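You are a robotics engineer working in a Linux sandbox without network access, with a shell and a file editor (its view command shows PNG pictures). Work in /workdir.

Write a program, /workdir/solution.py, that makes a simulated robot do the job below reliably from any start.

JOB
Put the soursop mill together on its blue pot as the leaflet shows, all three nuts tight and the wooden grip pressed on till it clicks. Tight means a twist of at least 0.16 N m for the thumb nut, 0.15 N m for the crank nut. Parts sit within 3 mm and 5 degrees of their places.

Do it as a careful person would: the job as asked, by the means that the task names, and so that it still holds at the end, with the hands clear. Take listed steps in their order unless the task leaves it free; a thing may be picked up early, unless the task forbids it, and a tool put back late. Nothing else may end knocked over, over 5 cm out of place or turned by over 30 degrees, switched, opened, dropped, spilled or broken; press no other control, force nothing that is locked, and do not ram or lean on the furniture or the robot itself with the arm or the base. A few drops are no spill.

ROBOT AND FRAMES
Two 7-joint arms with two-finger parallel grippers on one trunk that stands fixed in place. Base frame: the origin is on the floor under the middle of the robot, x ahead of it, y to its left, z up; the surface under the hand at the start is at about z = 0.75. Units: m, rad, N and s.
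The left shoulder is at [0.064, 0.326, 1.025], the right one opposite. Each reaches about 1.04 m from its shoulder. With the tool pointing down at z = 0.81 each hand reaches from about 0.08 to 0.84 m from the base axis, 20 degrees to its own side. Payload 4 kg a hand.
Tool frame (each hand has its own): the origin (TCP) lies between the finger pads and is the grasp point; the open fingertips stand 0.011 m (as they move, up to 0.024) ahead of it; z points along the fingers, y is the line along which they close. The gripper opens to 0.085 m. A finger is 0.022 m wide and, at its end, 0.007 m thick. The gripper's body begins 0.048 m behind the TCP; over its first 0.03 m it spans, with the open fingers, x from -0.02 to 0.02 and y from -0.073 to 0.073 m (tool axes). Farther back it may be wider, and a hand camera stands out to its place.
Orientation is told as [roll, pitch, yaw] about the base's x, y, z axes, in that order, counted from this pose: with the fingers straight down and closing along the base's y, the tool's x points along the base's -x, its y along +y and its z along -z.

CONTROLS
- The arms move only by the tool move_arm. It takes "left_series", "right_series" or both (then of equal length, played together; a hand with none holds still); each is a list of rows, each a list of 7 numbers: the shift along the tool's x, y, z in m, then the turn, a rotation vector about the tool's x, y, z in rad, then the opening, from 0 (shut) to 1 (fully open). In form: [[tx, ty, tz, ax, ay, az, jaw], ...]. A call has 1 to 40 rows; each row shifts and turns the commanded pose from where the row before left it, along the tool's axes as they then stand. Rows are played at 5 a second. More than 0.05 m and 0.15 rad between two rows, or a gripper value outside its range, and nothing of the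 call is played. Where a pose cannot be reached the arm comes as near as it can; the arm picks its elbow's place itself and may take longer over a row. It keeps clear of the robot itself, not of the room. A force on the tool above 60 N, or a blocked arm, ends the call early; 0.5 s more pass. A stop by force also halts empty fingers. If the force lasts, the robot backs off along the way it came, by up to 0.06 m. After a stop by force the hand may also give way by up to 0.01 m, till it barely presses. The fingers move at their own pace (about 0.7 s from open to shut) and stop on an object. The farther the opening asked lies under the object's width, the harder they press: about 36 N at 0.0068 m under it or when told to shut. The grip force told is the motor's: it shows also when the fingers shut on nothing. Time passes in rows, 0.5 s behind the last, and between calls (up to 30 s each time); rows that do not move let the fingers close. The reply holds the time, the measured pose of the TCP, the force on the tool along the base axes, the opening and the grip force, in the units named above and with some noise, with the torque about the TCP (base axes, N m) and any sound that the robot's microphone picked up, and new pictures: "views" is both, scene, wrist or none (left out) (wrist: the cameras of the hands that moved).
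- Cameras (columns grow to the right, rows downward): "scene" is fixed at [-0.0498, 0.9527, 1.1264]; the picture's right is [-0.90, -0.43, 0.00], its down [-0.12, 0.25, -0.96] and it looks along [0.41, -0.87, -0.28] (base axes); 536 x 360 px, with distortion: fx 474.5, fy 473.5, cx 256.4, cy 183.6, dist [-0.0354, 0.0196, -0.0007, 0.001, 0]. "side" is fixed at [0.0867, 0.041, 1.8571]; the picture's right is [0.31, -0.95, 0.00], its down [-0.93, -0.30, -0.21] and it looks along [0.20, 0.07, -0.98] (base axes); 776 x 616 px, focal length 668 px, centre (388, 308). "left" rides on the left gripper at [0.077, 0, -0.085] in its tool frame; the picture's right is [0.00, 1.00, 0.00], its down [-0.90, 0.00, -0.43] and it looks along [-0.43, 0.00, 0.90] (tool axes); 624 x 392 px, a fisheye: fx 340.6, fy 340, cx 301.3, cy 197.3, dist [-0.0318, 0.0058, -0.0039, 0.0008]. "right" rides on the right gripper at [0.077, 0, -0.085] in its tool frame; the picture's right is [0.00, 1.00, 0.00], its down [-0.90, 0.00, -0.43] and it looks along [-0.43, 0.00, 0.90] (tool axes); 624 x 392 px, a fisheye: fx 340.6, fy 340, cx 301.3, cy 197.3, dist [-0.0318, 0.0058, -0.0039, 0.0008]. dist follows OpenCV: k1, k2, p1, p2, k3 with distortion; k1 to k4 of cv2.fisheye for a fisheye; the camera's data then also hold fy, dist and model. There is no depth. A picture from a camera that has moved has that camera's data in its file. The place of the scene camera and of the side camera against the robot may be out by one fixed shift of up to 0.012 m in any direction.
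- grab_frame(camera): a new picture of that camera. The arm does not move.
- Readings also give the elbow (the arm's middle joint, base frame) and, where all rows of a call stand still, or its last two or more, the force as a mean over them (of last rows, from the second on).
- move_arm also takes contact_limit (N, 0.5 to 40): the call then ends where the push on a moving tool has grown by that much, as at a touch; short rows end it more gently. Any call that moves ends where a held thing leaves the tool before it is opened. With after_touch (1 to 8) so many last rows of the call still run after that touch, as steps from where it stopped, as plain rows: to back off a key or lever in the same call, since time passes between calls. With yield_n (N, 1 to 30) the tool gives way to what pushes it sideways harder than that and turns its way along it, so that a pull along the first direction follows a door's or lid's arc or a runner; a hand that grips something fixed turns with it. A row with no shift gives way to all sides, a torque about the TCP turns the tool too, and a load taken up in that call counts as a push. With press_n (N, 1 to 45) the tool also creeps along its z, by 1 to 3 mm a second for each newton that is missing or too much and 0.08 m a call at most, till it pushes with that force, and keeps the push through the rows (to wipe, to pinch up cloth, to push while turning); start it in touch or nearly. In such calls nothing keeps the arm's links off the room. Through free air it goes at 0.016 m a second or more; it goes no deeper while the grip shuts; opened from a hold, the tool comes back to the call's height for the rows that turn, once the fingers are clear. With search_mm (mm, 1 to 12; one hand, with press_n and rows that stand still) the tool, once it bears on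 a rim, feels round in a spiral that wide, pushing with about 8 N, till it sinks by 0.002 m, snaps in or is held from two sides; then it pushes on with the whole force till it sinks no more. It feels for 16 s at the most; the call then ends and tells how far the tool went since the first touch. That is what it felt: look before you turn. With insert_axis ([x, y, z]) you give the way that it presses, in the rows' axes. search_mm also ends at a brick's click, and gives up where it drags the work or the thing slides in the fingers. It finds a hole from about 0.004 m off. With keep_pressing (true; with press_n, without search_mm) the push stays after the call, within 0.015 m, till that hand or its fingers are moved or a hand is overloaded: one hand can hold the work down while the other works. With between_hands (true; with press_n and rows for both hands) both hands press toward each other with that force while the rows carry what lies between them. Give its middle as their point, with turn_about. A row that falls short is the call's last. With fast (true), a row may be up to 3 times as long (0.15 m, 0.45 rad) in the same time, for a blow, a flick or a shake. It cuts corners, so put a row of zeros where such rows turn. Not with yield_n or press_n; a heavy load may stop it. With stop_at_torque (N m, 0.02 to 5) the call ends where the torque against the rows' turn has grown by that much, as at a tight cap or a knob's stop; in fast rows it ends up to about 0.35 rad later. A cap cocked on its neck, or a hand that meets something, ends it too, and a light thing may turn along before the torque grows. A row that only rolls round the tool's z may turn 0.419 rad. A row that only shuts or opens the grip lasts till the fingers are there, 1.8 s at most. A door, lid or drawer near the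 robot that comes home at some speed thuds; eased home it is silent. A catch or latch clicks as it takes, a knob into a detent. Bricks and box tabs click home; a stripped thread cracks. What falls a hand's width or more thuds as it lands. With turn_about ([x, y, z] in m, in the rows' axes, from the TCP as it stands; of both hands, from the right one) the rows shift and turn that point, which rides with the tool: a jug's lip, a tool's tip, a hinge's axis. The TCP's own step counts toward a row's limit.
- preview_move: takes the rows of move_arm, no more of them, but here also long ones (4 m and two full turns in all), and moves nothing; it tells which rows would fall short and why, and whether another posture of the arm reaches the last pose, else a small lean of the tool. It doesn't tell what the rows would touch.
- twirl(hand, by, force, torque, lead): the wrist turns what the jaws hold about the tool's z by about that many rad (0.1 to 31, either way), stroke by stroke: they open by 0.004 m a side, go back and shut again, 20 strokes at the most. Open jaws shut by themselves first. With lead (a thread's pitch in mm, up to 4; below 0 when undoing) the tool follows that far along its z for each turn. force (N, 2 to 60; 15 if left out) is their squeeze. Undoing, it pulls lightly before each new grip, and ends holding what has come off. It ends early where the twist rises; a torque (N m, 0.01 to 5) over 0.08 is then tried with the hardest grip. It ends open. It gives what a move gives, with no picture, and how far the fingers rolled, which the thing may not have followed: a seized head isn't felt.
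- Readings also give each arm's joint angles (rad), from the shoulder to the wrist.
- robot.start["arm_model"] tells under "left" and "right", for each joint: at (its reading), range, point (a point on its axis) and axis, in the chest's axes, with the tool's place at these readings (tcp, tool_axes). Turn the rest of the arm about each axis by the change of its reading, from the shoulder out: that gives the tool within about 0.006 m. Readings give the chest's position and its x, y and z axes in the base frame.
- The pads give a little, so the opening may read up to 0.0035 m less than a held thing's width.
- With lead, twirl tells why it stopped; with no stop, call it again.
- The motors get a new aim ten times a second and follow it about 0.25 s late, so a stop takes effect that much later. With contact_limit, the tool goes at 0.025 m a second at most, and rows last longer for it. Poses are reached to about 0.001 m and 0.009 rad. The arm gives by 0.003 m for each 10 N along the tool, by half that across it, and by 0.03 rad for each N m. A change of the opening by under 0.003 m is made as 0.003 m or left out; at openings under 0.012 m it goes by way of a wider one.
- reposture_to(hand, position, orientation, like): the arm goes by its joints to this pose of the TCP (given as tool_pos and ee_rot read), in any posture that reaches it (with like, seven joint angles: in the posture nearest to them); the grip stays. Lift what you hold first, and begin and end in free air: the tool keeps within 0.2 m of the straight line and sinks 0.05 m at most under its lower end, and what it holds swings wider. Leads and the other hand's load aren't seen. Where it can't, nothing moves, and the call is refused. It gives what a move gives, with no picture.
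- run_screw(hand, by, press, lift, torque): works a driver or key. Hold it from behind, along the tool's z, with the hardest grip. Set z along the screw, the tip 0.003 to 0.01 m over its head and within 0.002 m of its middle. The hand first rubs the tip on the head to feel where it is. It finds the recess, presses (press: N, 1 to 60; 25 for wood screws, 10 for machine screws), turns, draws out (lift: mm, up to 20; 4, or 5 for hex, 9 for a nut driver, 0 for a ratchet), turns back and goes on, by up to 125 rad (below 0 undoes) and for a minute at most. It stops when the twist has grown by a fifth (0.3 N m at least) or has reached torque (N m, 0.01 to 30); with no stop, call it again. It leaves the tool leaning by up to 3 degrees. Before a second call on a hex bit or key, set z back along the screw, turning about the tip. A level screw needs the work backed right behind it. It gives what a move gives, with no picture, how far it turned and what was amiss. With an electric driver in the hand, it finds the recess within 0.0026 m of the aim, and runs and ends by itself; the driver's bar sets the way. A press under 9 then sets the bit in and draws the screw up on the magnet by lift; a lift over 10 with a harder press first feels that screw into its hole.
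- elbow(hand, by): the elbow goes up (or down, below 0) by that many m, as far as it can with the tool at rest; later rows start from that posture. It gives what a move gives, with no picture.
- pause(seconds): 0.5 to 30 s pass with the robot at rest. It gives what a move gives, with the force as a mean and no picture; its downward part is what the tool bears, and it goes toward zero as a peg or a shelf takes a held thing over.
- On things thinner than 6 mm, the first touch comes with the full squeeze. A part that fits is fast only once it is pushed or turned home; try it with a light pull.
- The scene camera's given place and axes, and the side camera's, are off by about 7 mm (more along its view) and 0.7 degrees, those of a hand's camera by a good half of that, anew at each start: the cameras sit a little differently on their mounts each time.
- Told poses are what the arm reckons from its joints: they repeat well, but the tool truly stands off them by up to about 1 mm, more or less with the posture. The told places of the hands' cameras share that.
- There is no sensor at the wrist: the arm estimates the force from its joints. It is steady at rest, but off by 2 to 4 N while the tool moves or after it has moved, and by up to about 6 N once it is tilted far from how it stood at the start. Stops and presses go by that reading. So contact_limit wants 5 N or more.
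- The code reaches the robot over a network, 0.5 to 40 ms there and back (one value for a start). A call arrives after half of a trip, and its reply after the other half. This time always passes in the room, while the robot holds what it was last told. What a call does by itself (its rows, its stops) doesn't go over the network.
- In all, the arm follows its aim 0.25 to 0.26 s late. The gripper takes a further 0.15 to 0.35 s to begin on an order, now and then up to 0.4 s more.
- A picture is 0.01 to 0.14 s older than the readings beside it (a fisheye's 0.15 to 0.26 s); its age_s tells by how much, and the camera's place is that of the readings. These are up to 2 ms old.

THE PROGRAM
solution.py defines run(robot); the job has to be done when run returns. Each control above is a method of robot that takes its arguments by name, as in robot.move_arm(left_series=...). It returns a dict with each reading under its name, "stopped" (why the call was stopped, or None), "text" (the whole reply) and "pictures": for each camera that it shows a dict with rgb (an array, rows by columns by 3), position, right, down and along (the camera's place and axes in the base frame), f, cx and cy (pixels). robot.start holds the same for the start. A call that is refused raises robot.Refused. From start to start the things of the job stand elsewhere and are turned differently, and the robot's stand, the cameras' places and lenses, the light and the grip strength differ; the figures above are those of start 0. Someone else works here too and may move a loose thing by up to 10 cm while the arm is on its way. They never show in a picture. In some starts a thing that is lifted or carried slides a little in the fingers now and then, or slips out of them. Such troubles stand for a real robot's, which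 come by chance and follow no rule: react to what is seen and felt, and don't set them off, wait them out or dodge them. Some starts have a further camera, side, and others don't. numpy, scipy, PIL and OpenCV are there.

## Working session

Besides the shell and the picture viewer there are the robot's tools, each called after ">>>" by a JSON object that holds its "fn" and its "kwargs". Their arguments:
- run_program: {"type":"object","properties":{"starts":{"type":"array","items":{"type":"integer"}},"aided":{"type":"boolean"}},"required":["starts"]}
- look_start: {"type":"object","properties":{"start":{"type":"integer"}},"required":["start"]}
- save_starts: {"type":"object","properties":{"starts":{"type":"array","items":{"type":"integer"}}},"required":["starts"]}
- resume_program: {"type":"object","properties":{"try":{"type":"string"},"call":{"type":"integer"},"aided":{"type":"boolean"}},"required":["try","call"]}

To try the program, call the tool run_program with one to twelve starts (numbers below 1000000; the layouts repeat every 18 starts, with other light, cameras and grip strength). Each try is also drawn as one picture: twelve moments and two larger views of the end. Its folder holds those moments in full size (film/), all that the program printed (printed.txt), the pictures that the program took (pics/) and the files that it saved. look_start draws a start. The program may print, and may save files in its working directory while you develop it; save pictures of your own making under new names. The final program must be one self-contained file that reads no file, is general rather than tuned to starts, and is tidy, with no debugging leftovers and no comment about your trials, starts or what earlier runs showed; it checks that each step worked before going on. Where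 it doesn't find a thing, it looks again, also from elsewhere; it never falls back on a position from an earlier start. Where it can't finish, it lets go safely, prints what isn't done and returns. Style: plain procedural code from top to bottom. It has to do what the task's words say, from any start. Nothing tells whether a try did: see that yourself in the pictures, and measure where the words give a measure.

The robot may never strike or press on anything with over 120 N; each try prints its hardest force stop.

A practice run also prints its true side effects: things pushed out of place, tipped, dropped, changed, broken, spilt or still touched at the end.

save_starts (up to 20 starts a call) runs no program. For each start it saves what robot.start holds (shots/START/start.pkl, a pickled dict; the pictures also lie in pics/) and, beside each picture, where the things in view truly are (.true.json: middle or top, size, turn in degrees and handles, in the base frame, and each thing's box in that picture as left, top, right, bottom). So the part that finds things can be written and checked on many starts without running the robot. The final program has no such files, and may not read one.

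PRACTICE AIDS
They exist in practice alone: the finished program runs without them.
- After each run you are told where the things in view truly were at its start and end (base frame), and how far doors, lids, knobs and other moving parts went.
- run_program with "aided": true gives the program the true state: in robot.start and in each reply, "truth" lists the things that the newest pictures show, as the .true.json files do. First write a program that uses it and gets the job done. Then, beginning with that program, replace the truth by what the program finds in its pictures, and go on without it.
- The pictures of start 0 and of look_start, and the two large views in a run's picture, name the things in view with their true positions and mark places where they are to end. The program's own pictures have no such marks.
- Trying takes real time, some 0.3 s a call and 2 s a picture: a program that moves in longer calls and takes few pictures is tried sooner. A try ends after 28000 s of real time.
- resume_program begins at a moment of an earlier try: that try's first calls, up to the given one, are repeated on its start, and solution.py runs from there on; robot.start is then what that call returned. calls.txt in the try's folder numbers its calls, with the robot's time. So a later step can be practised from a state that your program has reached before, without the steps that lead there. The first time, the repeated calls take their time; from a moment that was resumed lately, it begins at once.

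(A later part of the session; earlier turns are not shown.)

```bash
cd /workdir && cat src/i_grasp.py src/c_parts.py; sed -n '/^def screw_down/,/^def press_grip/p' runs/039_start83/solution.py; cat tmp/q2.py | head -60
```

```text
# ---------------------------------------------------------------- taking and letting go

def grasps(width, z, depths, x=0.0, spins=range(0, 360, 15), leans=range(0, 91, 15), radius=0.0, slant=0.0, cost=0.0):
    """Ways to close the fingers on a point of a part (mm, degrees), with the tips a depth beyond it."""
    found = []
    for spin in np.radians(spins):
        point = pose([x * MM, 0, z * MM], UP * spin) @ pose([0, radius * MM, 0], [-np.radians(slant), 0, 0]) @ DOWN
        for lean in np.radians(sorted({*leans, *-np.array(leans)})):
            for depth in depths:
                G = point @ pose(turn=(0, lean, 0)) @ pose(UP * (depth * MM - reach_of_tips(width * MM)))
                found.append(SimpleNamespace(pose=G, width=width * MM, cost=cost + 0.1 * (depths[0] - depth)))
    return found


GRASPS = {
    "hopper": grasps(3.2, 55, [10], spins=np.arange(11.25, 360, 22.5), leans=[0], radius=74.5, slant=26.8),
    "sieve": grasps(16, 12, [6.5, 3], leans=[0, 15]),
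    "rotor": grasps(10, 70, [12]),
    "spring": grasps(17.8, 11, [4, 1.5, -0.5]),
    "bush": grasps(22.4, 4.5, [3, 1.5, -1]),
    "bar": grasps(23.7, 3, [2.5, 1.2], spins=[0, 180], leans=[0, 15])
    + [grasp for x in (-45, -25, 25, 45) for grasp in grasps(23.7, 3, [2.5], x, [0, 180], [0, 15, 30], cost=3)],
    "first thumb nut": grasps(25, 10.7, [5.5, 3.5, 1]) + grasps(25, 10.7, [3.5, 1, -1.5], leans=[120, 135, 150]),
    "crank": [grasp for x in (10, 22, 34) for grasp in grasps(20.8, 6, [4.5, 2, 0], x, [0, 180], [0, 15, 30], cost=x / 50)]
    + [grasp for slant in (90, -90) for grasp in grasps(12, 6, [5, 2], 25, [0, 180], [0, 15], slant=slant)]
    + grasps(8, 23, [2, 0.5], PIN / MM, [90, 270], [45, 60], cost=1),
    "crank nut": grasps(28.6, 9, [5, 3, 1], leans=range(0, 151, 15)),
    "grip": grasps(26.8, 31, [8, 5, 2]) + grasps(42, 21, [7, 4], leans=[0], slant=90, cost=2)
    + grasps(42, 21, [7, 4], leans=[0], slant=-90, cost=2),
}
GRASPS["second thumb nut"] = GRASPS["first thumb nut"]


def backed(T, by):
    return T @ pose(-UP * by)


def opening_for(name, T, grasp, points):
    """The widest opening, up to 10 mm a side, at which the fingers fit round the part at T, or None."""
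    goal = T @ grasp.pose
    if clearance(goal, grasp.width, np.zeros((1, 3))) < 1.0 * MM:
        return None
    own = apply(T, PARTS[name].cloud)
    for room in (0.02, 0.013, 0.008):
        width = min(grasp.width + room, OPEN)
        if all(clearance(backed(goal, by), width, points) > 1.0 * MM
               and distance_to_hand(backed(goal, by), width, np.r_[own, points]) > 2 * MM for by in (0, 0.02, 0.04, 0.07)):
            if distance_to_hand(goal, grasp.width, points) > 2 * MM:
                return width
    return None


def best_goal(hand, name, grasp, width, goals, rise, margin=0.0):
    """Of the (cost, pose) goals for a held part, the one that the hand reaches best; None if there is none."""
    points, best, back = obstacles(name), (np.inf, None), inv(grasp)
    for cost, goal in sorted(((c + 0.3 * abs(azimuth((T @ back)[:3, 0])), T) for c, T in goals), key=lambda g: g[0]):
        T = goal @ back
        if best[0] < cost + 0.3:
            break
        if in_reach(hand, T) and min(clearance(shifted(T, UP * up), width + 0.008, points) for up in (0.002 - margin, 0.02, 0.05)) > margin:
            high = posture(hand, shifted(T, UP * rise))
            if high and cost + high[0] < best[0] and follow(hand, high[1], T) is not None:
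                best = (cost + high[0], goal)
    return best[1]


def plan_pick(hand, name, goals, rise, most_lean):
    """(grasp, opening) by which the hand can take the part and also bring it to one of the goals, or None.

    At the goal the hand may lean by most_lean degrees.
    """
    T, points, best = S.places[name], obstacles(name), None
    options = []
    for grasp in GRASPS[name] if goals else ():
        here, lean = T @ grasp.pose, np.pi - tilt(goals[0][1] @ grasp.pose)
        if lean < np.radians(most_lean + 1) and here[2, 2] < -0.45 and in_reach(hand, here):
            options.append((grasp.cost + 2 * lean + 0.5 * (np.pi - tilt(here)) + 0.15 * abs(azimuth(here[:3, 0])), grasp))
    for cost, grasp in sorted(options, key=lambda option: option[0]):
        if best and best[0] <= cost + 0.1:
            break
        opening = opening_for(name, T, grasp, points)
        high = opening and posture(hand, backed(T @ grasp.pose, 0.06))
        if not high or follow(hand, high[1], T @ grasp.pose) is None:
            continue
        cost += 0.5 * high[0] + 40 * (grasp.width + 0.02 - opening)
        if (best is None or cost < best[0]) and best_goal(hand, name, inv(grasp.pose), grasp.width, goals, rise, 1.5 * MM) is not None:
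            best = (cost, grasp, opening)
    return best and best[1:]


def can_stand(hand, name, T):
    """Whether the hand reaches the part, which lies on its side at T, in a way by which it can stand it up."""
    ways = [T @ grasp.pose for grasp in GRASPS[name] if grasp.pose[2, 2] < -0.49 and grasp.pose[2, 0] > 0]
    return bool(ways) and posture(hand, backed(min(ways, key=lambda way: way[2, 2]), 0.06)) is not None


def free_places(name, hands, T):
    """(cost, pose)s, 3 mm up, at which the part can be put down tilted as at T, with room around it, for these hands."""
    part, points = PARTS[name], obstacles(name)
    outline = (part.cloud - part.middle) @ T[:3, :3].T
    radii = np.linalg.norm(outline[:, :2], axis=1)
    radius, foot = radii.max(), radii[outline[:, 2] < outline[:, 2].min() + 0.011].max()
    cells = cells_at(TABLE)[::6, ::6][ndimage.distance_transform_edt(S.table)[::6, ::6] * CELL > foot + 0.03]
    cells[:, 2] = floor_under(cells, foot + 0.012)
    low, tall = (cKDTree(points[(points[:, 2] > z) & (points[:, 2] < 0.95), :2]).query(cells[:, :2])[0] - radius
                 for z in (0, TABLE + 0.055))
    room = np.minimum(np.minimum(low, tall / 2), (cells[:, 1] - S.wall) / 3.5)
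    away = np.linalg.norm((cells - apply(T, part.middle))[:, :2], axis=1)
    costs = 2 * away + 2 * (away < 0.05) * (tilt(T) > 1) - 30 * np.minimum(room, 0.065)
    for hand in hands:
        costs += 15 * np.maximum(np.abs(np.linalg.norm(cells[:, :2] - shoulder(hand)[:2], axis=1) - 0.47) - 0.08, 0)
    costs += 20 * np.maximum(0.42 - cells[:, 0], 0) * (tilt(T) > 0.5)
    costs[(room < 0.02) | (cells[:, 2] != floor_under(cells, -foot - 0.006))] = np.inf
    places = []
    while len(places) < 60 and np.isfinite(costs).any():
        cost, cell = costs.min(), cells[costs.argmin()]
        for spin in np.arange(12) * np.pi / 6:
            place = pose(cell + UP * (0.003 - outline[:, 2].min()), UP * spin) @ pose(turn=T[:3, :3]) @ pose(-part.middle)
            awkward = tilt(T) > 1 and not any(can_stand(hand, name, place) for hand in hands)
            places.append((cost + 5 * awkward - 2 * place[:2, 2] @ unit(EASY[:2] - cell[:2]), place))
        costs[np.linalg.norm(cells - cell, axis=1) < 0.07] = np.inf
    return places


def seen_in_hand(name, start, view, slides=(0,)):
    """How the view shows the part to sit in the fingers, how well that fits, and how many pixels it is from start."""
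    own = SimpleNamespace(**{**vars(view), "pose": inv(view.tool) @ view.pose})
    slack = [0.0005 + 0.003 * abs(view.tool[2, 0]), 0.0005, 0.003, 0.01, 0.05 if PARTS[name].radius > 0.035 else 0.01, 0.01]
    found = [fit(name, shifted(start, UP * slide), [own], slack, (8, 6, 4, 3, 2, 1.5, 1, 1), about=inv(start)[:3, 3])
             for slide in slides]
    seen = max(found, key=lambda T: match(name, T, [own]) + 0.05 * (T is found[0]))
    here, there = (project(own, apply(T, PARTS[name].cloud)) for T in (seen, start))
    return seen, match(name, seen, [own]), np.linalg.norm(here - there, axis=1).max()


def inspect(hand, view):
    """Allow for a slide of the held part since it was last seen; returns whether it still sits well."""
    load = S.held[hand]
    seen, score, pixels = seen_in_hand(load.name, load.seen, view, (0, 0.004, 0.008))
    if pixels > 4:
        load.pose, load.seen = seen @ inv(load.seen) @ load.pose, seen
    return score > 0.25 and pixels < 25


def take(hand, name, grasp, opening):
    """Close the fingers on the part and lift it."""
    park(other(hand))
    prepare(hand, opening)
    T = S.places[name]
    goal = T @ grasp.pose
    back = next((by for by in (0.04, 0.055, 0.07) if way_is_clear(hand, [backed(goal, by)])), 0.085)
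    go(hand, backed(goal, back))
    views = painted_out([look(hand)], name)
    seen = fit(name, T, views, [0.004, 0.004, 0.0002, 0.003, 0.003, 0.01], (6, 4, 3, 2, 1.5, 1))
    if gap(seen, T) > (0.003 if tilt(T) < 1 else 0.005) or match(name, seen, views) < 0.2:
        raise Trouble(f"the {name} is no longer where it was")
    glide(hand, backed(goal, 0.022))
    if move(hand, goal, 0.004, contact_limit=8) and gap(tool(hand), goal) > 0.0015:
        raise Trouble(f"the fingers met something at the {name}")
    width = set_opening(hand, 0)
    if abs(width - grasp.width) > min(3 * MM, 0.7 * grasp.width):
        raise Trouble(f"the fingers missed the {name}")
    held = inv(tool(hand)) @ S.places.pop(name)
    held[1, 3] = inv(grasp.pose)[1, 3]
    S.held[hand] = SimpleNamespace(name=name, pose=held, width=width, seen=seen_in_hand(name, held, look(hand))[0])
    below = obstacles()
    below = below[np.linalg.norm(below[:, :2] - T[:2, 3], axis=1) < PARTS[name].radius]
    rise = max(0.05, below[:, 2].max(initial=0) - T[2, 3] + 0.02)
    play(hand, [shifted(goal, UP * up) for up in (0.002, 0.005, 0.01, 0.016)])
    glide(hand, shifted(goal, UP * rise), 0.02)


def carrying(hand, T):
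    """The tool's pose at which the held part is at T."""
    return T @ inv(S.held[hand].pose)


def lower(hand, goal, step=0.0015, limit=6):
    """Bring the held part down until it bears; returns how far above the goal that is."""
    move(hand, carrying(hand, shifted(goal, -UP * 0.002)), step, contact_limit=limit)
    return (tool(hand) @ S.held[hand].pose)[2, 3] - goal[2, 3]


def let_go(hand, room=0.01):
    """Open the fingers a little and draw them back."""
    S.held[hand] = None
    set_opening(hand, width_of(hand) + room)
    move(hand, backed(S.aim[hand], 0.01), 0.005)
    move(hand, backed(S.aim[hand], 0.04), 0.02)
    rest()
    if gap(tool(hand), S.aim[hand]) > 0.003:
        lose_aim(hand)


def set_down(hand, places):
    """Put the held part down at one of the free places."""
    load = S.held[hand]
    goal = best_goal(hand, load.name, load.pose, load.width, places, 0.05)
    if goal is None:
        raise Trouble(f"no place to set the {load.name} down")
    go(hand, carrying(hand, shifted(goal, UP * 0.05)))
    inspect(hand, look(hand))
    glide(hand, carrying(hand, shifted(goal, UP * 0.016)), 0.015)
    lower(hand, shifted(goal, -UP * 0.008), 0.002)
    S.places[load.name] = shifted(goal, -UP * 0.003)
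    let_go(hand)


def rearrange(hand, name):
    """Stand the part where the hand can take it well, else lay it there, else move a neighbour."""
    for thing in [name] + neighbours(name, 0.04):
        T = S.places[thing]
        attitudes = [T] if thing == "rotor" and tilt(T) < 1 else [levelled(T), levelled(T, min(tilt(T), np.pi / 2))]
        if "nut" in thing and tilt(T) > 2:
            attitudes += [spun(attitudes[-1], angle) for angle in range(1, 6)]
        for carrier in (hand, other(hand)):
            for attitude in attitudes:
                places = free_places(thing, {hand, carrier}, attitude)
                plan = plan_pick(carrier, thing, places, 0.05, 60)
                if plan:
                    take(carrier, thing, *plan)
                    return set_down(carrier, places)
    raise Trouble(f"there is no way to take the {name}")


def fetch(hand, name, goals, rise):
    """Take the part in a way that suits its goals. One that is tipped, hemmed in or too far is put elsewhere first."""
    for _ in range(5):
        locate(hand, name)
        upright = tilt(S.places[name]) < np.radians({"sieve": 25, "rotor": 50, "crank": 12}.get(name, 8))
        if upright and name not in ("sieve", "rotor", "bar", "crank"):
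            S.places[name] = levelled(S.places[name])
        plan = upright and plan_pick(hand, name, goals, rise, 0 if "thumb nut" in name else 30)
        if plan:
            return take(hand, name, *plan)
        rearrange(hand, name)
    raise Trouble(f"the {name} could not be taken upright")


def stand_up(name):
    """Stand up a round part that lies on its side, before anything sets it rolling; returns whether it stood."""
    if name not in S.places or tilt(S.places[name]) > 1:
        locate("right", name)
    if tilt(S.places[name]) < 1:
        return True
    rearrange("right", name)
    return False


# ---------------------------------------------------------------- the parts, upright, with the origin under their middle

def ring(r, z, x=0.0):
    """The mouth of a hole in a flat face."""
    return lathe([(r, z + 0.02), (0, z + 0.02)], x, sides=32)


def paddle(start):
    a, z = np.radians(start + np.linspace(0, 108.7, 13)), np.linspace(0, 21.8, 13)
    return loft([np.c_[r * np.cos(a), r * np.sin(a), z + up] for r, up in ((9, 0), (46, 0), (46, 2), (9, 2), (9, 0))],
                closed=False)


RIM = lathe(arc(77.2, 67.7, 2.35, -90, 270, 17), sides=72)
SHAFT = [lathe([(0, 3), (3.5, 3), (3.5, 14.6), (10, 14.6), (10, 24.5), (5, 24.5), (5, 79.7), (0, 79.7)], sides=24),
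         box(-3.45, 3.45, -3.45, 3.45, 79.7, 91.2), lathe([(3, 91.2), (3, 101), (2, 102), (0, 102)], sides=16)]
STUD, PIN = 0.0899, 0.0555
EARS = [skin for x in (-1, 1) for skin in (
    box(91.2 * x - 11.1, 91.2 * x + 11.1, -11.5, 11.5, 61.2, 65.2),
    lathe([(2.9, 65.2), (2.9, 82), (2.4, 82.5), (0, 82.5)], x * STUD / MM, sides=16))]

PARTS = {
    "rim": shape(RIM),
    "ears": shape(*EARS),
    "stud": shape(lathe([(2.9, 0), (2.9, 10.5), (2.4, 11), (0, 11)], sides=24)),
    "shaft": shape(*SHAFT),
    "pot": shape(RIM, lathe([(0, 0), (77.5, 0), (77.5, 66), (75.5, 66), (75.5, 3), (0, 3)], sides=48)),
    "hopper": shape(*EARS, lathe([(43.8, 0), (55, 0), (55, 13), (71, 13), (74, 20), (83.6, 20), (83.6, 21.5), (58.3, 21.5),
                                  (81.7, 65.5), (78.5, 65.5), (52.5, 14), (52.5, 3), (43.8, 3), (43.8, 0)], sides=64)),
    "leaflet": shape(loft([[(x, y, z) for y in np.linspace(210, -210, 15)]
                           for x, z in [*np.linspace((-97, 1), (56, 265), 14), (96, 0)]], closed=False)),
    "left board": shape(loft([[(x, y, 8) for y in np.linspace(134, -134, 6)] for x in np.linspace(-154, 154, 6)], closed=False)),
    "stands": shape(lathe([(8, 8), (8, 29), (4, 29), (4, 8)], 85, -70, 16), lathe([(4, 8), (4, 17.5), (0, 17.5)], -40, -30, 16),
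                    box(-60, -20, 84, 92, 8, 18), box(-60, -20, 46, 54, 8, 18),
                    box(-135, -85, 56, 64, 8, 18), box(-135, -85, -64, -56, 8, 18)),
    "sieve": shape(lathe([(0, 0), (51, 0), (51, 3), (8, 3)], sides=48), ring(45.8, 3),
                   telling(lathe([(8, 3), (8, 19), (5.2, 19), (3.9, 17.5), (3.9, 6), (0, 6)], sides=24))),
    "rotor": shape(paddle(0), paddle(180), *SHAFT),
    "spring": shape(lathe([(6.8, 0), (8.4, 0), (8.4, 21.5), (6.8, 21.5), (6.8, 0)], sides=24)),
    "bush": shape(lathe([(5.7, 0), (11.2, 0), (11.2, 9.1), (5.7, 9.1), (5.7, 0)])),
    "bar": shape(box(-102.6, 102.6, -11.85, 11.85, 0, 6), ring(5.8, 6), ring(3.7, 6, 89.9), ring(3.7, 6, -89.9)),
    "first thumb nut": shape(lathe([(3.4, 0), (7, 0), (7, 5.5), (12.5, 5.5), (12.5, 16), (3.4, 16), (3.4, 0)])),
    "crank": shape(prism(arc(57.5, 0, 9.8, -90, 90, 13) + arc(-7.1, 6.2, 3.6, 90, 180, 5) + arc(-7.1, -6.2, 3.6, 180, 270, 5),
                         0, 12), telling(box(-3.9, 3.9, -3.9, 3.9, 12, 12.02)), box(-3.9, 3.9, -3.9, 3.9, -0.02, 0),
                   telling(lathe([(4, 12), (4, 28.5), (2.5, 30), (0, 30)], PIN / MM, sides=20))),
    "crank nut": shape(lathe([(0, 9), (3.4, 9), (3.4, 0), (7.5, 0), (7.5, 5.3), (14.6, 5.3, 1.8), (14.6, 12.6, 1.8),
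                              (13, 16, 1.8), (0, 18)], sides=48, lobes=6)),
    "grip": shape(lathe([(0, 5), (4, 5), (4, 0), (9.7, 0), (10.7, 1), (10.7, 20), (13.4, 28.8), (12.9, 36.9), (5.7, 41.7),
                         (0, 42)])),
}
PARTS["second thumb nut"], PARTS["right board"] = PARTS["first thumb nut"], PARTS["left board"]


SEATS = {  # in the leaflet's order: the hand that mounts a part, what it sits on, and where on that (mm)
    "hopper": ("left", "pot", (0, 0, 50)),
    "sieve": ("left", "hopper", (0, 0, 3.5)),
    "rotor": ("right", "sieve", (0, 0, 6)),
    "spring": ("right", "rotor", (0, 0, 24.5)),
    "bush": ("right", "rotor", (0, 0, 46)),
    "bar": ("right", "hopper", (0, 0, 65.3)),
    "first thumb nut": ("left", "hopper", (STUD / MM, 0, 71.4)),
    "second thumb nut": ("left", "hopper", (-STUD / MM, 0, 71.4)),
    "crank": ("right", "rotor", (0, 0, 79.7)),
    "crank nut": ("right", "crank", (0, 0, 12)),
    "grip": ("right", "crank", (PIN / MM, 0, 12)),
}


def screw_down(hand, name, seat):
    """Run the nut between the fingers down its thread and tighten it."""
    height = tool(hand)[2, 3]
    lowest, snug = height - (S.places[name][2, 3] - seat[2, 3]) - 0.0005, False
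    for _ in range(12):
        stroke = dict(by=1.0, force=40, torque=TIGHT) if snug else dict(by=15, torque=SNUG)
        reply = note(S.robot.twirl(hand=hand, lead=1.0, **stroke))
        lose_aim(hand)
        S.opening[hand], stopped = width_of(hand), reply["stopped"] or ""
        if "nothing" in stopped:
            S.mounted.remove(name)
            del S.places[name]
            raise Trouble(f"the {name} fell off its thread")
        height = max(height - reply["fingers rolled"] / (2 * np.pi) * MM, lowest)
        glide(hand, down_at([*tool(hand)[:2, 3], height], azimuth(-tool(hand)[:3, 0])))
        if snug and "torque asked for" in stopped:
            return S.fast.append(name)
        snug = bool(stopped)
    raise Trouble(f"the {name} does not come tight")


def tighten(hand, name, seat):
    """Tighten a nut that is held on its thread, or stands on it. For the crank nut one hand has to hold the rotor."""
    load, holder = S.held[hand], hand if name == "crank nut" else None
    if load and (holder or np.linalg.norm(load.pose[:2, 3]) > 0.0015 or tilt(load.pose) < np.pi - 0.04):
        let_go(hand)
    if holder:
        hold_rotor(holder)
        hand = other(holder)
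    if not S.held[hand]:
        straddle(hand, apply(S.places[name], UP * 0.005), GRASPS[name][0].width)
    S.held[hand] = None
    screw_down(hand, name, seat)
    let_go(hand)
    if holder:
        park(hand)
        release_rotor(holder)


def press_grip(hand, seat):
import sys,glob,json,pickle,collections,time; sys.path.insert(0,'/workdir')
from mill import *
import mill
def show(T): return f'{(T[:3,3]*1000).round(0)} tilt {np.degrees(tilt(T)):.1f}@{np.degrees(azimuth(T[:3,2])):.0f} yaw {np.degrees(azimuth(T[:3,0])):.1f}'
def take(h,n,g,o): print('  take',h,n,round(np.degrees(np.pi-tilt(g.pose)))); S.held[h]=SimpleNamespace(name=n,pose=inv(g.pose),width=g.width); S.places.pop(n)
def set_down(h,places):
    l=S.held[h]; goal=best_goal(h,l.name,l.pose,l.width,places,0.05); S.places[l.name]=shifted(goal,-UP*0.003); S.held[h]=None; print('  down',show(goal))
mill.take,mill.set_down,mill.locate=take,set_down,lambda h,n:0
def load(p): vars(S).update(pickle.load(open('/workdir/runs/'+p,'rb'))[1]); print(p)
def get(hand,n):
    t=time.time(); seat=seat_of(n)
    try: fetch(hand,n,ways_to_sit(n,seat),rise_for(n,seat)+0.002)
    except Trouble as e: print(e)
    print('  time',round(time.time()-t))
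load('038_start55/cp_179_hopper.pkl'); rearrange('left','hopper'); get('left','hopper')
load('038_start70/cp_591_crank.pkl'); get('right','crank')
load('038_start70/cp_763_crank.pkl'); get('right','crank')
load('038_start80/cp_841_crank_nut.pkl'); get('right','crank nut')
for a in (0,2,4):
  load('038_start80/cp_841_crank_nut.pkl'); S.places['crank nut']=pose(S.places['crank nut'][:3,3]+UP*0.0195,UP*a)@pose(turn=(0,np.radians(170),0)); get('right','crank nut')
  load('034_start62/cp_583_first_thumb_nut.pkl'); n='first thumb nut'; S.places[n]=pose([0.36,0.476,0.774],UP*a)@pose(turn=(0,np.radians(179.9),0)); get('left',n)
```

```bash
cd /workdir && cat tmp/tn.py | head -50; python3 tmp/tn.py 039 | cut -c1-260 | head -60
```

```text
import sys,glob,pickle,re,numpy as np
def stream(f):
    with open(f,'rb') as h:
        while True:
            try: yield pickle.load(h)
            except EOFError: return
for run in sorted(glob.glob('/workdir/runs/'+sys.argv[1]+'*')):
    L=[(int(re.match(r'\[(\d+)',l).group(1)),l) for l in open(run+'/log.txt') if '] twirl' in l]
    groups=[]
    for c,l in L:
        if groups and c-groups[-1][-1][0]<6: groups[-1].append((c,l))
        else: groups.append([(c,l)])
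    if not groups: continue
    V=[(r['id'][1],r['truth']) for r in stream(run+'/views.pkl')]
    for g in groups:
        hand='left' if "'left'" in g[0][1] else 'right'
        before=[v for v in V if v[0]<g[0][0]][-1]; after=[v for v in V if v[0]>g[-1][0]][:3]
        if not after: continue
        def get(tr,name,near=None):
            c=[t for t in tr or [] if t['name']==name and t['centre'][2]>0.83]
            if near is not None: c=[t for t in c if np.hypot(*(np.array(t['centre'])-near)[:2])<0.02]
            return max(c,key=lambda t:t['centre'][2]) if c else None
        nm='thumb nut' if get(before[1],'crank nut') is None else 'crank nut'; par='mill hopper' if nm=='thumb nut' else 'red paddle rotor'
        n0,p0=get(before[1],nm),get(before[1],par)
        if not n0 or not p0: continue
        for a in after:
            n1,p1=get(a[1],nm,n0['centre']),get(a[1],par)
            if n1 and p1:
                d=((n0['yaw']-p0['yaw'])-(n1['yaw']-p1['yaw'])+180)%360-180
                rolled=[float(re.search(r'rolled: ([-\d.]+)',l).group(1)) for c,l in g]
                print(run.split('/')[-1],nm,f'turned 2160{d:+.0f}',f'rolled 2160{np.degrees(sum(rolled[:3]))-2160:+.0f} then',np.degrees(rolled[3:]).round(),'hop',p1['yaw']-p0['yaw']); break
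039_start73 thumb nut turned 2160+15 rolled 2160-0 then [2.] hop -4.0
039_start73 thumb nut turned 2160+14 rolled 2160-16 then [16.] hop -2.0
039_start73 crank nut turned 2160+25 rolled 2160+11 then [1.] hop 9.0
039_start77 thumb nut turned 2160+15 rolled 2160-25 then [2.] hop -2.0
039_start77 thumb nut turned 2160+18 rolled 2160-15 then [1.] hop -4.0
039_start77 crank nut turned 2160+27 rolled 2160+1 then [11.] hop -2.0
039_start79 thumb nut turned 2160+15 rolled 2160-20 then [39.] hop -4.0
039_start79 thumb nut turned 2160+11 rolled 2160-1 then [1.] hop 0.0
039_start79 crank nut turned 2160+25 rolled 2160-19 then [17.] hop -3.0
039_start82 thumb nut turned 2160+17 rolled 2160-15 then [2.] hop -4.0
039_start82 thumb nut turned 2160+12 rolled 2160-11 then [15.] hop 0.0
039_start82 crank nut turned 2160+24 rolled 2160+5 then [17.] hop -4.0
039_start83 thumb nut turned 2160+13 rolled 2160-16 then [57.  2. 57.  0. 57.  1.] hop -8.0
039_start83 thumb nut turned 2160+10 rolled 2160-2157 then [] hop -2.0
039_start83 thumb nut turned 2160+0 rolled 2160-2080 then [57.  0.] hop -8.0
039_start83 thumb nut turned 2160+0 rolled 2160-2101 then [57.  3.  2.  0.] hop -8.0
039_start83 thumb nut turned 2160+0 rolled 2160-2159 then [] hop -1.0
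039_start83 crank nut turned 2160+25 rolled 2160-5 then [11.] hop 7.0
039_start85 thumb nut turned 2160+16 rolled 2160-5 then [2.] hop -5.0
039_start85 thumb nut turned 2160+16 rolled 2160-11 then [1.] hop -2.0
039_start85 crank nut turned 2160+23 rolled 2160-20 then [16.] hop 6.0
039_start86 thumb nut turned 2160+16 rolled 2160-25 then [36.] hop -7.0
039_start86 thumb nut turned 2160+18 rolled 2160-31 then [39.] hop -4.0
039_start86 crank nut turned 2160+14 rolled 2160-15 then [2.] hop 3.0
039_start87 thumb nut turned 2160+24 rolled 2160-19 then [40.] hop -13.0
039_start87 thumb nut turned 2160+14 rolled 2160-0 then [1.] hop -6.0
039_start87 crank nut turned 2160+28 rolled 2160-9 then [2.] hop 8.0
039_start88 thumb nut turned 2160+13 rolled 2160-19 then [57. 13.  2.] hop -6.0
039_start88 thumb nut turned 2160+14 rolled 2160+1 then [39.] hop -7.0
039_start88 crank nut turned 2160+23 rolled 2160-9 then [17.] hop -4.0
039_start89 thumb nut turned 2160+15 rolled 2160-19 then [39.] hop -2.0
039_start89 thumb nut turned 2160+14 rolled 2160-19 then [2.] hop 1.0
039_start89 crank nut turned 2160+27 rolled 2160-19 then [11.] hop 1.0
039_start98 thumb nut turned 2160+15 rolled 2160-19 then [44.] hop -10.0
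039_start98 thumb nut turned 2160+19 rolled 2160-0 then [40.] hop -14.0
039_start98 crank nut turned 2160+25 rolled 2160-9 then [2.] hop 11.0
```

```bash
cd /workdir && cat tmp/dev.py; cat tmp/x12.py; cat tmp/ed.py; cat build.py; cat mk.sh
```

```text
# ---- development harness
import pickle,os,sys,time,json,traceback,builtins
np.set_printoptions(precision=2,suppress=True,linewidth=200)
D=SimpleNamespace(calls=0,fits=[],log=None,t0=time.time(),quiet=0,truth={},last={},lastlook=0,limit=8400)
def log(*a):
    if D.log is None: D.log=open('log.txt','a')
    builtins.print(f'[{D.calls} {float(S.now.get("clock",0)) if hasattr(S,"now") else 0:.0f}s]',*a,file=D.log,flush=True)
def print(*a): builtins.print(*a); log('PRINT',*a)
NAMES={'enamel catch pot':'pot','mill hopper':'hopper','sieve disc':'sieve','red paddle rotor':'rotor','coil spring':'spring','brass bush':'bush','bridge bar':'bar','crank arm':'crank','crank nut':'crank nut','wooden crank grip':'grip','thumb nut':'thumb nut'}
class Proxy:
    def __init__(s,r): s.r=r; s.Refused=r.Refused; s.start=r.start
    def __getattr__(s,k):
        def f(**kw):
            if time.time()-D.t0>D.limit: raise SystemError('dev wall-clock guard')
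            try: rep=getattr(s.r,k)(**kw)
            except s.Refused as e: log('REFUSED',k,e); raise
            D.calls+=1; D.last=rep
            if rep.get('truth'): D.truth=rep['truth']
            t=rep.get('text','')
            extra=[l for l in t.split('\n') if l.strip() and not l.startswith(('clock','left_','right_','chest','picture','truth','left joints','right joints','stopped in row'))]
            hand=kw.get('hand') or ('left' if 'left_series' in kw else 'right')
            with open('trace.txt','a') as h:
                if hand+'_tool_pos' in rep: h.write(f'{D.calls} {rep["clock"]} {k} {hand} {len(kw.get(hand+"_series",[]))} {np.array(rep[hand+"_tool_pos"])*1000} {np.degrees(rep[hand+"_ee_rot"])} F{np.array(rep[hand+"_wrist_force"])} T{np.array(rep[hand+"_torque"])} w{rep[hand+"_grip_width"]*1000:.1f} {kw.get("contact_limit","")} {(rep.get("stopped") or "")[:40]}\n')
            if k!='grab_frame' and (rep.get('stopped') or extra): log(k,{a:(round(b,2) if isinstance(b,float) else b) for a,b in kw.items() if 'series' not in a and a not in('views','like','position','orientation')},'|',(rep.get('stopped') or '')[:110],'|',' / '.join(extra)[:400])
            return rep
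        return f
def show(T): return f'{(T[:3,3]*1000).round(1)} tilt {np.degrees(tilt(T)):.1f}@{np.degrees(azimuth(T[:3,2])):.0f} yaw {np.degrees(azimuth(T[:3,0])):.1f}'
def vs_truth(name,T):
    c=apply(T,PARTS[name].middle); L=[t for t in D.truth if NAMES.get(t['name'])==name.replace('first ','').replace('second ','')]
    if not L: return ''
    t=min(L,key=lambda t:np.linalg.norm(c-t['centre'])); return f'TRUE-ME {((t["centre"]-c)*1000).round(1)} tilt {t["tilt"]} yaw {t["yaw"]}'
_look=look
def look(hand):
    v=_look(hand); v.id=(os.getcwd(),D.calls,hand); v.width=float(reading(hand,'grip_width')); D.lastlook=D.calls
    with open('views.pkl','ab') as f: pickle.dump(dict(id=v.id,width=v.width,reading=tool(hand),aim=S.aim[hand],held=S.held[hand],mount=S.mount[hand],places=dict(S.places),mounted=list(S.mounted),truth=D.last.get('truth'),**{k:getattr(v,k) for k in('tool','focal','centre','dist')},rgb=v.rgb.astype(np.uint8)),f)
    return v
def keep(name,T,views):
    with open('fits.pkl','ab') as f: pickle.dump((D.calls,name,T,[(v.id,v.pose) for v in views]),f)
_fit=fit
def fit(name,start,views,slack,*a,**k):
    T=_fit(name,start,views,slack,*a,**k)
    if not D.quiet:
        sc=k.get('screens',a[1] if len(a)>1 else ())
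        log('  fit',name,[v.id[1] for v in views],show(T),'d',((T[:3,3]-start[:3,3])*1000).round(1),'m',np.array([match(name,T,[v],sc) for v in views]),vs_truth(name,T) if T[2,3]>0.5 else '')
        keep(name,T,views)
    return T
def wrap_fn(name,before=None,after=None,quiet=0):
    f=globals()[name]
    def g(*a,**k):
        if before: before(*a,**k)
        D.quiet+=quiet
        try: r=f(*a,**k)
        finally: D.quiet-=quiet
        if after: after(r,*a,**k)
        return r
    globals()[name]=g
def _rec(r,name,views,point,reach):
    if not D.quiet: log('  recognise',name,[v.id[1] for v in views],f'{r[0]:.2f}',show(r[1]),vs_truth(name,r[1])); keep(name,r[1],views)
wrap_fn('recognise',after=_rec,quiet=1)
wrap_fn('find_fittings',quiet=1)
wrap_fn('find_mill',before=lambda *a:log('FIND MILL'),quiet=1)
wrap_fn('take_stock',after=lambda r,v,*a:log('stock',[x.id[1] for x in v],{n:(middle_of(n)*1000).round().astype(int).tolist()+[round(np.degrees(tilt(S.places[n])))] if n in S.places else None for n in SEATS if n not in S.mounted}),quiet=1)
wrap_fn('take',before=lambda h,n,g,o:log('take',h,n,f'lean {np.degrees(np.pi-tilt(g.pose)):.0f} tooltilt {np.degrees(np.pi-tilt(S.places[n]@g.pose)):.0f} cost {g.cost:.1f} room {(o-g.width)*1000:.0f}'),after=lambda r,h,n,g,o:log('  taken',f'pinch {S.held[h].width*1000:.1f} now {width_of(h)*1000:.1f} off plan',(S.held[h].pose[:3,3]-inv(g.pose)[:3,3])*1000))
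wrap_fn('lower',after=lambda r,h,g,*a,**k:log('  lower',S.held[h].name,f'short {r*1000:.1f}',((tool(h)@S.held[h].pose)[:2,3]*1000).round(1),'F',reading(h,'wrist_force')))
wrap_fn('set_down',before=lambda h,p:log('set_down',h,S.held[h].name))
def _sos(r,n,seat,v):
    log('onseat',n,f'score {r[0]:.2f} off',((r[1][:3,3]-seat[:3,3])*1000).round(1),f'tilt {np.degrees(tilt(r[1])):.1f} yaw {np.degrees(azimuth(r[1][:3,0])):.1f} seat',show(seat),vs_truth(n,r[1])); keep(n,r[1],v)
wrap_fn('seen_on_seat',after=_sos,quiet=1)
def _sih(r,n,start,v,*a):
    log('  inhand',n,v.id[1],f'score {r[1]:.2f} px {r[2]:.1f} d',((r[0][:3,3]-start[:3,3])*1000).round(1),np.degrees(turn_of(r[0]@inv(start))).round(1)); keep(n,v.tool@r[0],[v])
wrap_fn('seen_in_hand',after=_sih,quiet=1)
def state(tag):
    t={x['name']:x for x in D.truth}
    log('STATE',tag,' '.join(f"{NAMES[n]} {(np.array(t[n]['centre'])*1000).round().astype(int).tolist()} y{t[n]['yaw']:.0f} t{t[n]['tilt']}" for n in ('mill hopper','sieve disc','red paddle rotor','crank arm','crank nut') if n in t))
wrap_fn('hold_rotor',before=lambda h:log('FENCE'),after=lambda r,h:log('HELD',(tool(h)[:3,3]*1000).round(1),(S.aim[h][:3,3]*1000).round(1),reading(h,'wrist_force')))
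wrap_fn('measure_seat',after=lambda r,n,v:state(n) if n in('crank nut','grip') else 0)
wrap_fn('turn_crank',before=lambda *r:log(f'TURN{np.degrees(askew()):.1f}',((S.places['crank']-S.places['hopper'])[:2,3]*1000).round(1),show(S.places['crank'])))
wrap_fn('straddle',before=lambda *a:log('STRADDLE'))
wrap_fn('press_grip',after=lambda r,h,s:log('PRESSED',S.clicked))
wrap_fn('detour',after=lambda r,h,g:log('DETOUR',r))
def checkpoint(tag):
    import resource
    st={k:v for k,v in vars(S).items() if k!='robot'}
    st['now']={k:v for k,v in S.now.items() if k!='pictures'}
    pickle.dump((D.calls,st),open(f'cp_{tag}.pkl','wb')); log('CHECKPOINT',tag,f'real {time.time()-D.t0:.0f} cpu {time.process_time():.0f} rss {resource.getrusage(0).ru_maxrss//1024}')
wrap_fn('line_up',before=lambda a:checkpoint(f'{D.calls}_line_up'))
wrap_fn('advance',before=lambda n:checkpoint(f'{D.calls}_{n.replace(" ","_")}'))
_run=run
def run(robot):
    try: _run(Proxy(robot))
    except Exception: log(traceback.format_exc()); raise
    finally: checkpoint('end')
def restore(robot,path):
    D.calls,st=pickle.load(open('/workdir/runs/'+path,'rb')); vars(S).update(st); S.robot=robot; S.samples={h:0 for h in HANDS}; D.t0=time.time()
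    S.now.update({k:v for k,v in robot.start.items() if k.startswith(('left_','right_','clock'))})
    S.before=getattr(S.before,'score',S.before)
D.limit=6300
START=int(os.getcwd().split('start')[-1]) if 'start' in os.getcwd() else 0
LADDER=START in (83,87,98,81,79,86)
DROPS={78:{'bar':(0.02,0.03,0.6)},72:{'bar':(-0.035,0.0,-0.3),'grip':(0.07,-0.07,0)},74:{'bar':(0.0,-0.045,0.9),'crank':(0.0,0.02,0.3)},66:{'bar':(0.015,0.01,1.2)},71:{'crank':(0.01,-0.03,0.0)}}.get(START,{})
def nut_angle(hand,name):
    look(hand); p=tool(hand)[:3,3]
    L=[t for t in D.truth if NAMES.get(t['name'])==name.replace('first ','').replace('second ','')]
    B=[t for t in D.truth if NAMES.get(t['name'])==('rotor' if name=='crank nut' else 'hopper')]
    if not L or not B: return np.nan,''
    n=min(L,key=lambda t:np.linalg.norm(p-t['centre']))
    return B[0]['yaw']-n['yaw'],f"base {B[0]['yaw']:.0f} {(np.array(B[0]['centre'][:2])*1000).round()} z {n['centre'][2]*1000:.0f} F {reading(hand,'wrist_force')} Fo {reading(other(hand),'wrist_force')}"
_screw=screw_down
def screw_down(hand,name,seat):
    ref,txt=nut_angle(hand,name); log('NUT',name,'start',txt); real=S.robot; state=dict(done=False)
    class R:
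        def __getattr__(s,k):
            if k!='twirl': return getattr(real,k)
            def one(**kw):
                rep=real.twirl(**kw); note(rep); a,txt=nut_angle(hand,name)
                log('NUT',name,f"tq {kw['torque']} rolled {np.degrees(rep['fingers rolled']):.0f} {'STOP' if 'asked' in (rep['stopped'] or '') else rep['stopped']} N{wrap(a-ref,360):+.0f}",txt); return rep
            def f(**kw):
                if LADDER and kw['torque']==TIGHT and not state['done']:
                    state['done']=True; z=tool(hand)[2,3]
                    for t in (0.16,0.22,0.28,0.34)+(0.42,)*(name!='crank nut'):
                        one(**{**kw,'torque':t}); lose_aim(hand); S.opening[hand]=width_of(hand)
                        glide(hand,down_at([*tool(hand)[:2,3],z],azimuth(-tool(hand)[:3,0])))
                return one(**kw)
            return f
    S.robot=R()
    try: return _screw(hand,name,seat)
    finally: S.robot=real
_thread=thread_on
def thread_on(hand,start,goal,*a):
    n=S.held[hand].name
    if n in DROPS:
        dx,dy,yaw=DROPS.pop(n); T=S.aim[hand]
        if n=='grip': dx,dy=S.places['pot'][:2,3]+[dx,dy]-T[:2,3]
        glide(hand,shifted(turned(T,UP*yaw,T[:3,3]),[dx,dy,0.005])); set_opening(hand,width_of(hand)+0.02); S.held[hand]=None; rest(1)
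        raise Trouble(f'DEV DROP {n}')
    return _thread(hand,start,goal,*a)
def sub(f,a,b,n=1):
    f='/workdir/src/'+[x for x in __import__('os').listdir('/workdir/src') if x[0]==f][0] if len(f)==1 else f
    s=open(f).read(); assert s.count(a)>=1,(f,a); open(f,'w').write(s.replace(a,b) if n==0 else s.replace(a,b,n))
def cut(f,a,b,new):
    f='/workdir/src/'+[x for x in __import__('os').listdir('/workdir/src') if x[0]==f][0] if len(f)==1 else f
    s=open(f).read(); i=s.index(a); j=s.index(b,i) if b else len(s); open(f,'w').write(s[:i]+new+s[j:])
import glob,sys
def text(): return ''.join(open(f).read() for f in sorted(glob.glob('/workdir/src/*.py'))).rstrip()+'\n'
if __name__=='__main__':
    open('/workdir/mill.py','w').write(text())
    if len(sys.argv)>1: open('/workdir/solution.py','w').write(text()+(open(sys.argv[1]).read() if sys.argv[1]!='final' else ''))
cd /workdir && cat tmp/dev.py "$@" > tmp/extra.py && python3 build.py tmp/extra.py && python3 -c "import solution"
```

```bash
cd /workdir && for s in 87 98 86; do grep -h "NUT" runs/040_start$s/log.txt | cut -c1-90; echo; done; grep -h "twirl" runs/039_start86/log.txt | cut -c1-330 | tail -6
```

```text
[761 1246s] NUT first thumb nut start base 69 [574. -15.] z 886 F [0.6 0.7 0.2] Fo [ 1.   
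[763 1308s] NUT first thumb nut tq 0.1 rolled 859 None N+142 base 69 [574. -14.] z 884 F [
[767 1371s] NUT first thumb nut tq 0.1 rolled 780 None N-156 base 69 [574. -15.] z 881 F [
[771 1425s] NUT first thumb nut tq 0.1 rolled 502 STOP N-2 base 69 [574. -15.] z 880 F [-0
[775 1440s] NUT first thumb nut tq 0.16 rolled 1 STOP N+6 base 69 [574. -15.] z 880 F [ 1.
[779 1454s] NUT first thumb nut tq 0.22 rolled 1 STOP N+10 base 69 [574. -15.] z 880 F [-0
[783 1469s] NUT first thumb nut tq 0.28 rolled 1 STOP N+12 base 69 [574. -15.] z 880 F [-0
[787 1484s] NUT first thumb nut tq 0.34 rolled 1 STOP N+13 base 69 [574. -15.] z 880 F [-0
[791 1502s] NUT first thumb nut tq 0.42 rolled 36 STOP N+14 base 68 [574. -15.] z 880 F [0
[795 1516s] NUT first thumb nut tq 0.28 rolled 0 STOP N+14 base 68 [574. -15.] z 880 F [0.
[799 1530s] NUT first thumb nut tq 0.28 rolled 0 STOP N+14 base 68 [574. -15.] z 880 F [ 0
[877 1662s] NUT second thumb nut start base 69 [574. -15.] z 886 F [-0.8 -0.4  1.7] Fo [0.
[879 1725s] NUT second thumb nut tq 0.1 rolled 859 None N+139 base 69 [574. -14.] z 884 F 
[883 1787s] NUT second thumb nut tq 0.1 rolled 750 None N+162 base 68 [573. -14.] z 882 F 
[887 1854s] NUT second thumb nut tq 0.1 rolled 567 STOP N+29 base 68 [573. -14.] z 880 F [
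[891 1868s] NUT second thumb nut tq 0.16 rolled 2 STOP N+37 base 68 [573. -14.] z 880 F [-
[895 1883s] NUT second thumb nut tq 0.22 rolled 1 STOP N+42 base 68 [573. -14.] z 880 F [-
[899 1899s] NUT second thumb nut tq 0.28 rolled 1 STOP N+56 base 68 [573. -14.] z 880 F [-
[903 1914s] NUT second thumb nut tq 0.34 rolled 2 STOP N+71 base 68 [573. -14.] z 880 F [-
[907 1930s] NUT second thumb nut tq 0.42 rolled 1 STOP N+84 base 68 [573. -14.] z 880 F [-
[911 1944s] NUT second thumb nut tq 0.28 rolled 1 STOP N+85 base 68 [573. -14.] z 880 F [ 
[915 1959s] NUT second thumb nut tq 0.28 rolled 2 STOP N+89 base 68 [573. -14.] z 880 F [-
[1057 2189s] NUT crank nut start base 72 [573. -13.] z 917 F [ 0.2  0.9 -0.1] Fo [-2.3 -0.
[1059 2253s] NUT crank nut tq 0.1 rolled 859 None N+133 base 72 [573. -14.] z 915 F [-0.7 
[1063 2317s] NUT crank nut tq 0.1 rolled 790 None N-156 base 72 [574. -13.] z 913 F [ 0.3 
[1067 2373s] NUT crank nut tq 0.1 rolled 502 STOP N+12 base 74 [574. -13.] z 911 F [ 0.6 -
[1071 2388s] NUT crank nut tq 0.16 rolled 2 STOP N+18 base 73 [574. -14.] z 911 F [ 0.   0
[1075 2403s] NUT crank nut tq 0.22 rolled 2 STOP N+24 base 72 [574. -14.] z 911 F [ 0.4  0
[1079 2418s] NUT crank nut tq 0.28 rolled 2 STOP N+29 base 69 [573. -15.] z 911 F [ 0.5  0
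[1083 2434s] NUT crank nut tq 0.34 rolled 7 STOP N+32 base 68 [572. -16.] z 911 F [ 1.7 -0
[1087 2450s] NUT crank nut tq 0.28 rolled 2 STOP N+33 base 68 [573. -16.] z 911 F [ 0.6  0
[1091 2472s] NUT crank nut tq 0.28 rolled 2 STOP N+33 base 64 [572. -18.] z 911 F [1.1 1.1

[544 909s] NUT first thumb nut start base -97 [557. 140.] z 886 F [-0.8  0.6  0.8] Fo [-0.
[546 972s] NUT first thumb nut tq 0.1 rolled 859 None N+142 base -96 [556. 141.] z 884 F [
[550 1036s] NUT first thumb nut tq 0.1 rolled 790 None N-147 base -96 [556. 140.] z 881 F 
[554 1091s] NUT first thumb nut tq 0.1 rolled 475 STOP N-1 base -96 [556. 140.] z 880 F [-
[558 1106s] NUT first thumb nut tq 0.16 rolled 1 STOP N-5 base -96 [556. 140.] z 880 F [ 0
[562 1121s] NUT first thumb nut tq 0.22 rolled 2 STOP N-1 base -96 [556. 140.] z 880 F [-2
[566 1136s] NUT first thumb nut tq 0.28 rolled 1 STOP N+4 base -96 [556. 140.] z 880 F [-1
[570 1151s] NUT first thumb nut tq 0.34 rolled 2 STOP N+9 base -96 [556. 140.] z 880 F [-0
[574 1166s] NUT first thumb nut tq 0.42 rolled 2 STOP N+13 base -96 [556. 140.] z 880 F [-
[578 1182s] NUT first thumb nut tq 0.28 rolled 0 STOP N+13 base -96 [556. 140.] z 880 F [-
[582 1197s] NUT first thumb nut tq 0.28 rolled 0 STOP N+14 base -96 [556. 140.] z 880 F [-
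[695 1376s] NUT second thumb nut start base -96 [556. 140.] z 886 F [ 0.3 -1.5 -1.4] Fo [-
[697 1439s] NUT second thumb nut tq 0.1 rolled 859 None N+138 base -96 [556. 140.] z 884 F
[701 1500s] NUT second thumb nut tq 0.1 rolled 720 None N+138 base -96 [556. 140.] z 882 F
[705 1566s] NUT second thumb nut tq 0.1 rolled 579 STOP N+10 base -96 [556. 140.] z 880 F 
[709 1581s] NUT second thumb nut tq 0.16 rolled 2 STOP N+11 base -96 [555. 140.] z 880 F [
[713 1597s] NUT second thumb nut tq 0.22 rolled 16 STOP N+33 base -96 [555. 140.] z 880 F 
[717 1613s] NUT second thumb nut tq 0.28 rolled 2 STOP N+52 base -96 [555. 139.] z 880 F [
[721 1628s] NUT second thumb nut tq 0.34 rolled 1 STOP N+71 base -96 [556. 139.] z 880 F [
[725 1645s] NUT second thumb nut tq 0.42 rolled 16 STOP N+96 base -96 [556. 139.] z 880 F 
[729 1660s] NUT second thumb nut tq 0.28 rolled 1 STOP N+100 base -96 [556. 139.] z 880 F 
[733 1675s] NUT second thumb nut tq 0.28 rolled 0 STOP N+102 base -96 [556. 139.] z 880 F 
[910 1967s] NUT crank nut start base 86 [555. 141.] z 917 F [-0.4 -1.4  1.7] Fo [-2.2  0.8
[912 2034s] NUT crank nut tq 0.1 rolled 859 None N+139 base 85 [555. 140.] z 915 F [-1.3 -
[916 2103s] NUT crank nut tq 0.1 rolled 800 None N-141 base 85 [555. 141.] z 913 F [0.  0.
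[920 2164s] NUT crank nut tq 0.1 rolled 502 STOP N+12 base 87 [555. 141.] z 911 F [-1.3 -1
[924 2179s] NUT crank nut tq 0.16 rolled 1 STOP N+17 base 85 [555. 140.] z 911 F [-1.7 -1.
[928 2194s] NUT crank nut tq 0.22 rolled 2 STOP N+22 base 83 [555. 140.] z 911 F [-3.1 -1.
[932 2209s] NUT crank nut tq 0.28 rolled 2 STOP N+28 base 80 [555. 140.] z 911 F [-1.4 -0.
[936 2226s] NUT crank nut tq 0.34 rolled 23 STOP N+31 base 76 [555. 139.] z 911 F [-2.1 -0
[940 2249s] NUT crank nut tq 0.28 rolled 2 STOP N+32 base 73 [555. 139.] z 911 F [-3.4 -0.
[944 2272s] NUT crank nut tq 0.28 rolled 2 STOP N+33 base 72 [555. 139.] z 911 F [-2.7 -1.

[578 1012s] NUT first thumb nut start base 72 [496.  53.] z 886 F [ 3.1 -0.8  0.2] Fo [ 0.
[580 1075s] NUT first thumb nut tq 0.1 rolled 859 None N+138 base 72 [495.  52.] z 884 F [
[584 1138s] NUT first thumb nut tq 0.1 rolled 810 None N-132 base 72 [495.  52.] z 881 F [
[588 1193s] NUT first thumb nut tq 0.1 rolled 476 STOP N-5 base 72 [495.  53.] z 880 F [0.
[592 1208s] NUT first thumb nut tq 0.16 rolled 1 STOP N+3 base 72 [495.  53.] z 880 F [1.1
[596 1224s] NUT first thumb nut tq 0.22 rolled 21 STOP N+7 base 72 [496.  53.] z 880 F [ 0
[600 1238s] NUT first thumb nut tq 0.28 rolled 2 STOP N+8 base 71 [496.  52.] z 880 F [2.2
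[604 1253s] NUT first thumb nut tq 0.34 rolled 1 STOP N+10 base 71 [496.  52.] z 880 F [ 0
[608 1262s] NUT first thumb nut tq 0.42 rolled 57 None N+11 base 71 [496.  52.] z 880 F [0
[612 1285s] NUT first thumb nut tq 0.28 rolled 1 STOP N+11 base 72 [496.  53.] z 880 F [0.
[616 1300s] NUT first thumb nut tq 0.28 rolled 1 STOP N+11 base 71 [496.  53.] z 880 F [1.
[868 1705s] NUT second thumb nut start base 71 [495.  53.] z 886 F [0.7 0.3 1.1] Fo [0.8 0
[870 1768s] NUT second thumb nut tq 0.1 rolled 859 None N+140 base 71 [495.  53.] z 884 F 
[874 1831s] NUT second thumb nut tq 0.1 rolled 750 None N+170 base 71 [495.  53.] z 881 F 
[878 1896s] NUT second thumb nut tq 0.1 rolled 553 STOP N+15 base 71 [495.  53.] z 880 F [
[882 1914s] NUT second thumb nut tq 0.16 rolled 45 STOP N+51 base 71 [495.  53.] z 880 F [
[886 1929s] NUT second thumb nut tq 0.22 rolled 1 STOP N+54 base 71 [495.  53.] z 880 F [ 
[890 1944s] NUT second thumb nut tq 0.28 rolled 1 STOP N+64 base 71 [495.  53.] z 880 F [-
[894 1959s] NUT second thumb nut tq 0.34 rolled 2 STOP N+71 base 71 [495.  53.] z 880 F [ 
[898 1974s] NUT second thumb nut tq 0.42 rolled 2 STOP N+85 base 71 [495.  53.] z 880 F [ 
[902 1989s] NUT second thumb nut tq 0.28 rolled 1 STOP N+89 base 71 [495.  53.] z 880 F [-
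[906 2004s] NUT second thumb nut tq 0.28 rolled 2 STOP N+91 base 71 [495.  52.] z 880 F [ 
[1050 2242s] NUT crank nut start base 75 [495.  54.] z 917 F [0.4 0.  2.3] Fo [-0.8 -1.  1
[1052 2307s] NUT crank nut tq 0.1 rolled 859 None N+134 base 74 [495.  54.] z 915 F [1.  1
[1056 2373s] NUT crank nut tq 0.1 rolled 810 None N-147 base 74 [496.  54.] z 912 F [1.2 1
[1060 2429s] NUT crank nut tq 0.1 rolled 502 STOP N+11 base 76 [496.  54.] z 911 F [1.8 0.
[1064 2444s] NUT crank nut tq 0.16 rolled 2 STOP N+17 base 75 [496.  53.] z 911 F [1.2 0.9
[1068 2459s] NUT crank nut tq 0.22 rolled 2 STOP N+24 base 74 [495.  53.] z 911 F [ 0.   0
[1072 2475s] NUT crank nut tq 0.28 rolled 2 STOP N+28 base 72 [495.  53.] z 911 F [0.3 2.5
[1076 2492s] NUT crank nut tq 0.34 rolled 32 STOP N+32 base 71 [495.  53.] z 911 F [1.3 0.
[1080 2507s] NUT crank nut tq 0.28 rolled 2 STOP N+32 base 71 [495.  52.] z 911 F [ 0.8 -0
[1084 2523s] NUT crank nut tq 0.28 rolled 2 STOP N+33 base 69 [495.  52.] z 911 F [1.1 1. 

[631 1334s] twirl {'hand': 'left', 'lead': 1.0, 'by': 15, 'torque': 0.1} | the twist at the wrist rose to the torque asked for | fingers rolled: 7.854 / strokes: 5 / stopped: the twist at the wrist rose to the torque asked for
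[634 1387s] twirl {'hand': 'left', 'lead': 1.0, 'by': 1.0, 'force': 40, 'torque': 0.28} | the twist at the wrist rose to the torque asked for | fingers rolled: 0.681 / strokes: 2 / stopped: the twist at the wrist rose to the torque asked for
[771 1630s] twirl {'hand': 'left', 'lead': 1.0, 'by': 15, 'torque': 0.1} |  | fingers rolled: 14.992 / strokes: 6
[774 1698s] twirl {'hand': 'left', 'lead': 1.0, 'by': 15, 'torque': 0.1} |  | fingers rolled: 14.137 / strokes: 6
[777 1764s] twirl {'hand': 'left', 'lead': 1.0, 'by': 15, 'torque': 0.1} | the twist at the wrist rose to the torque asked for | fingers rolled: 8.308 / strokes: 5 / stopped: the twist at the wrist rose to the torque asked for
[780 1821s] twirl {'hand': 'left', 'lead': 1.0, 'by': 1.0, 'force': 40, 'torque': 0.28} | the twist at the wrist rose to the torque asked for | fingers rolled: 0.035 / strokes: 2 / stopped: the twist at the wrist rose to the torque asked for
```

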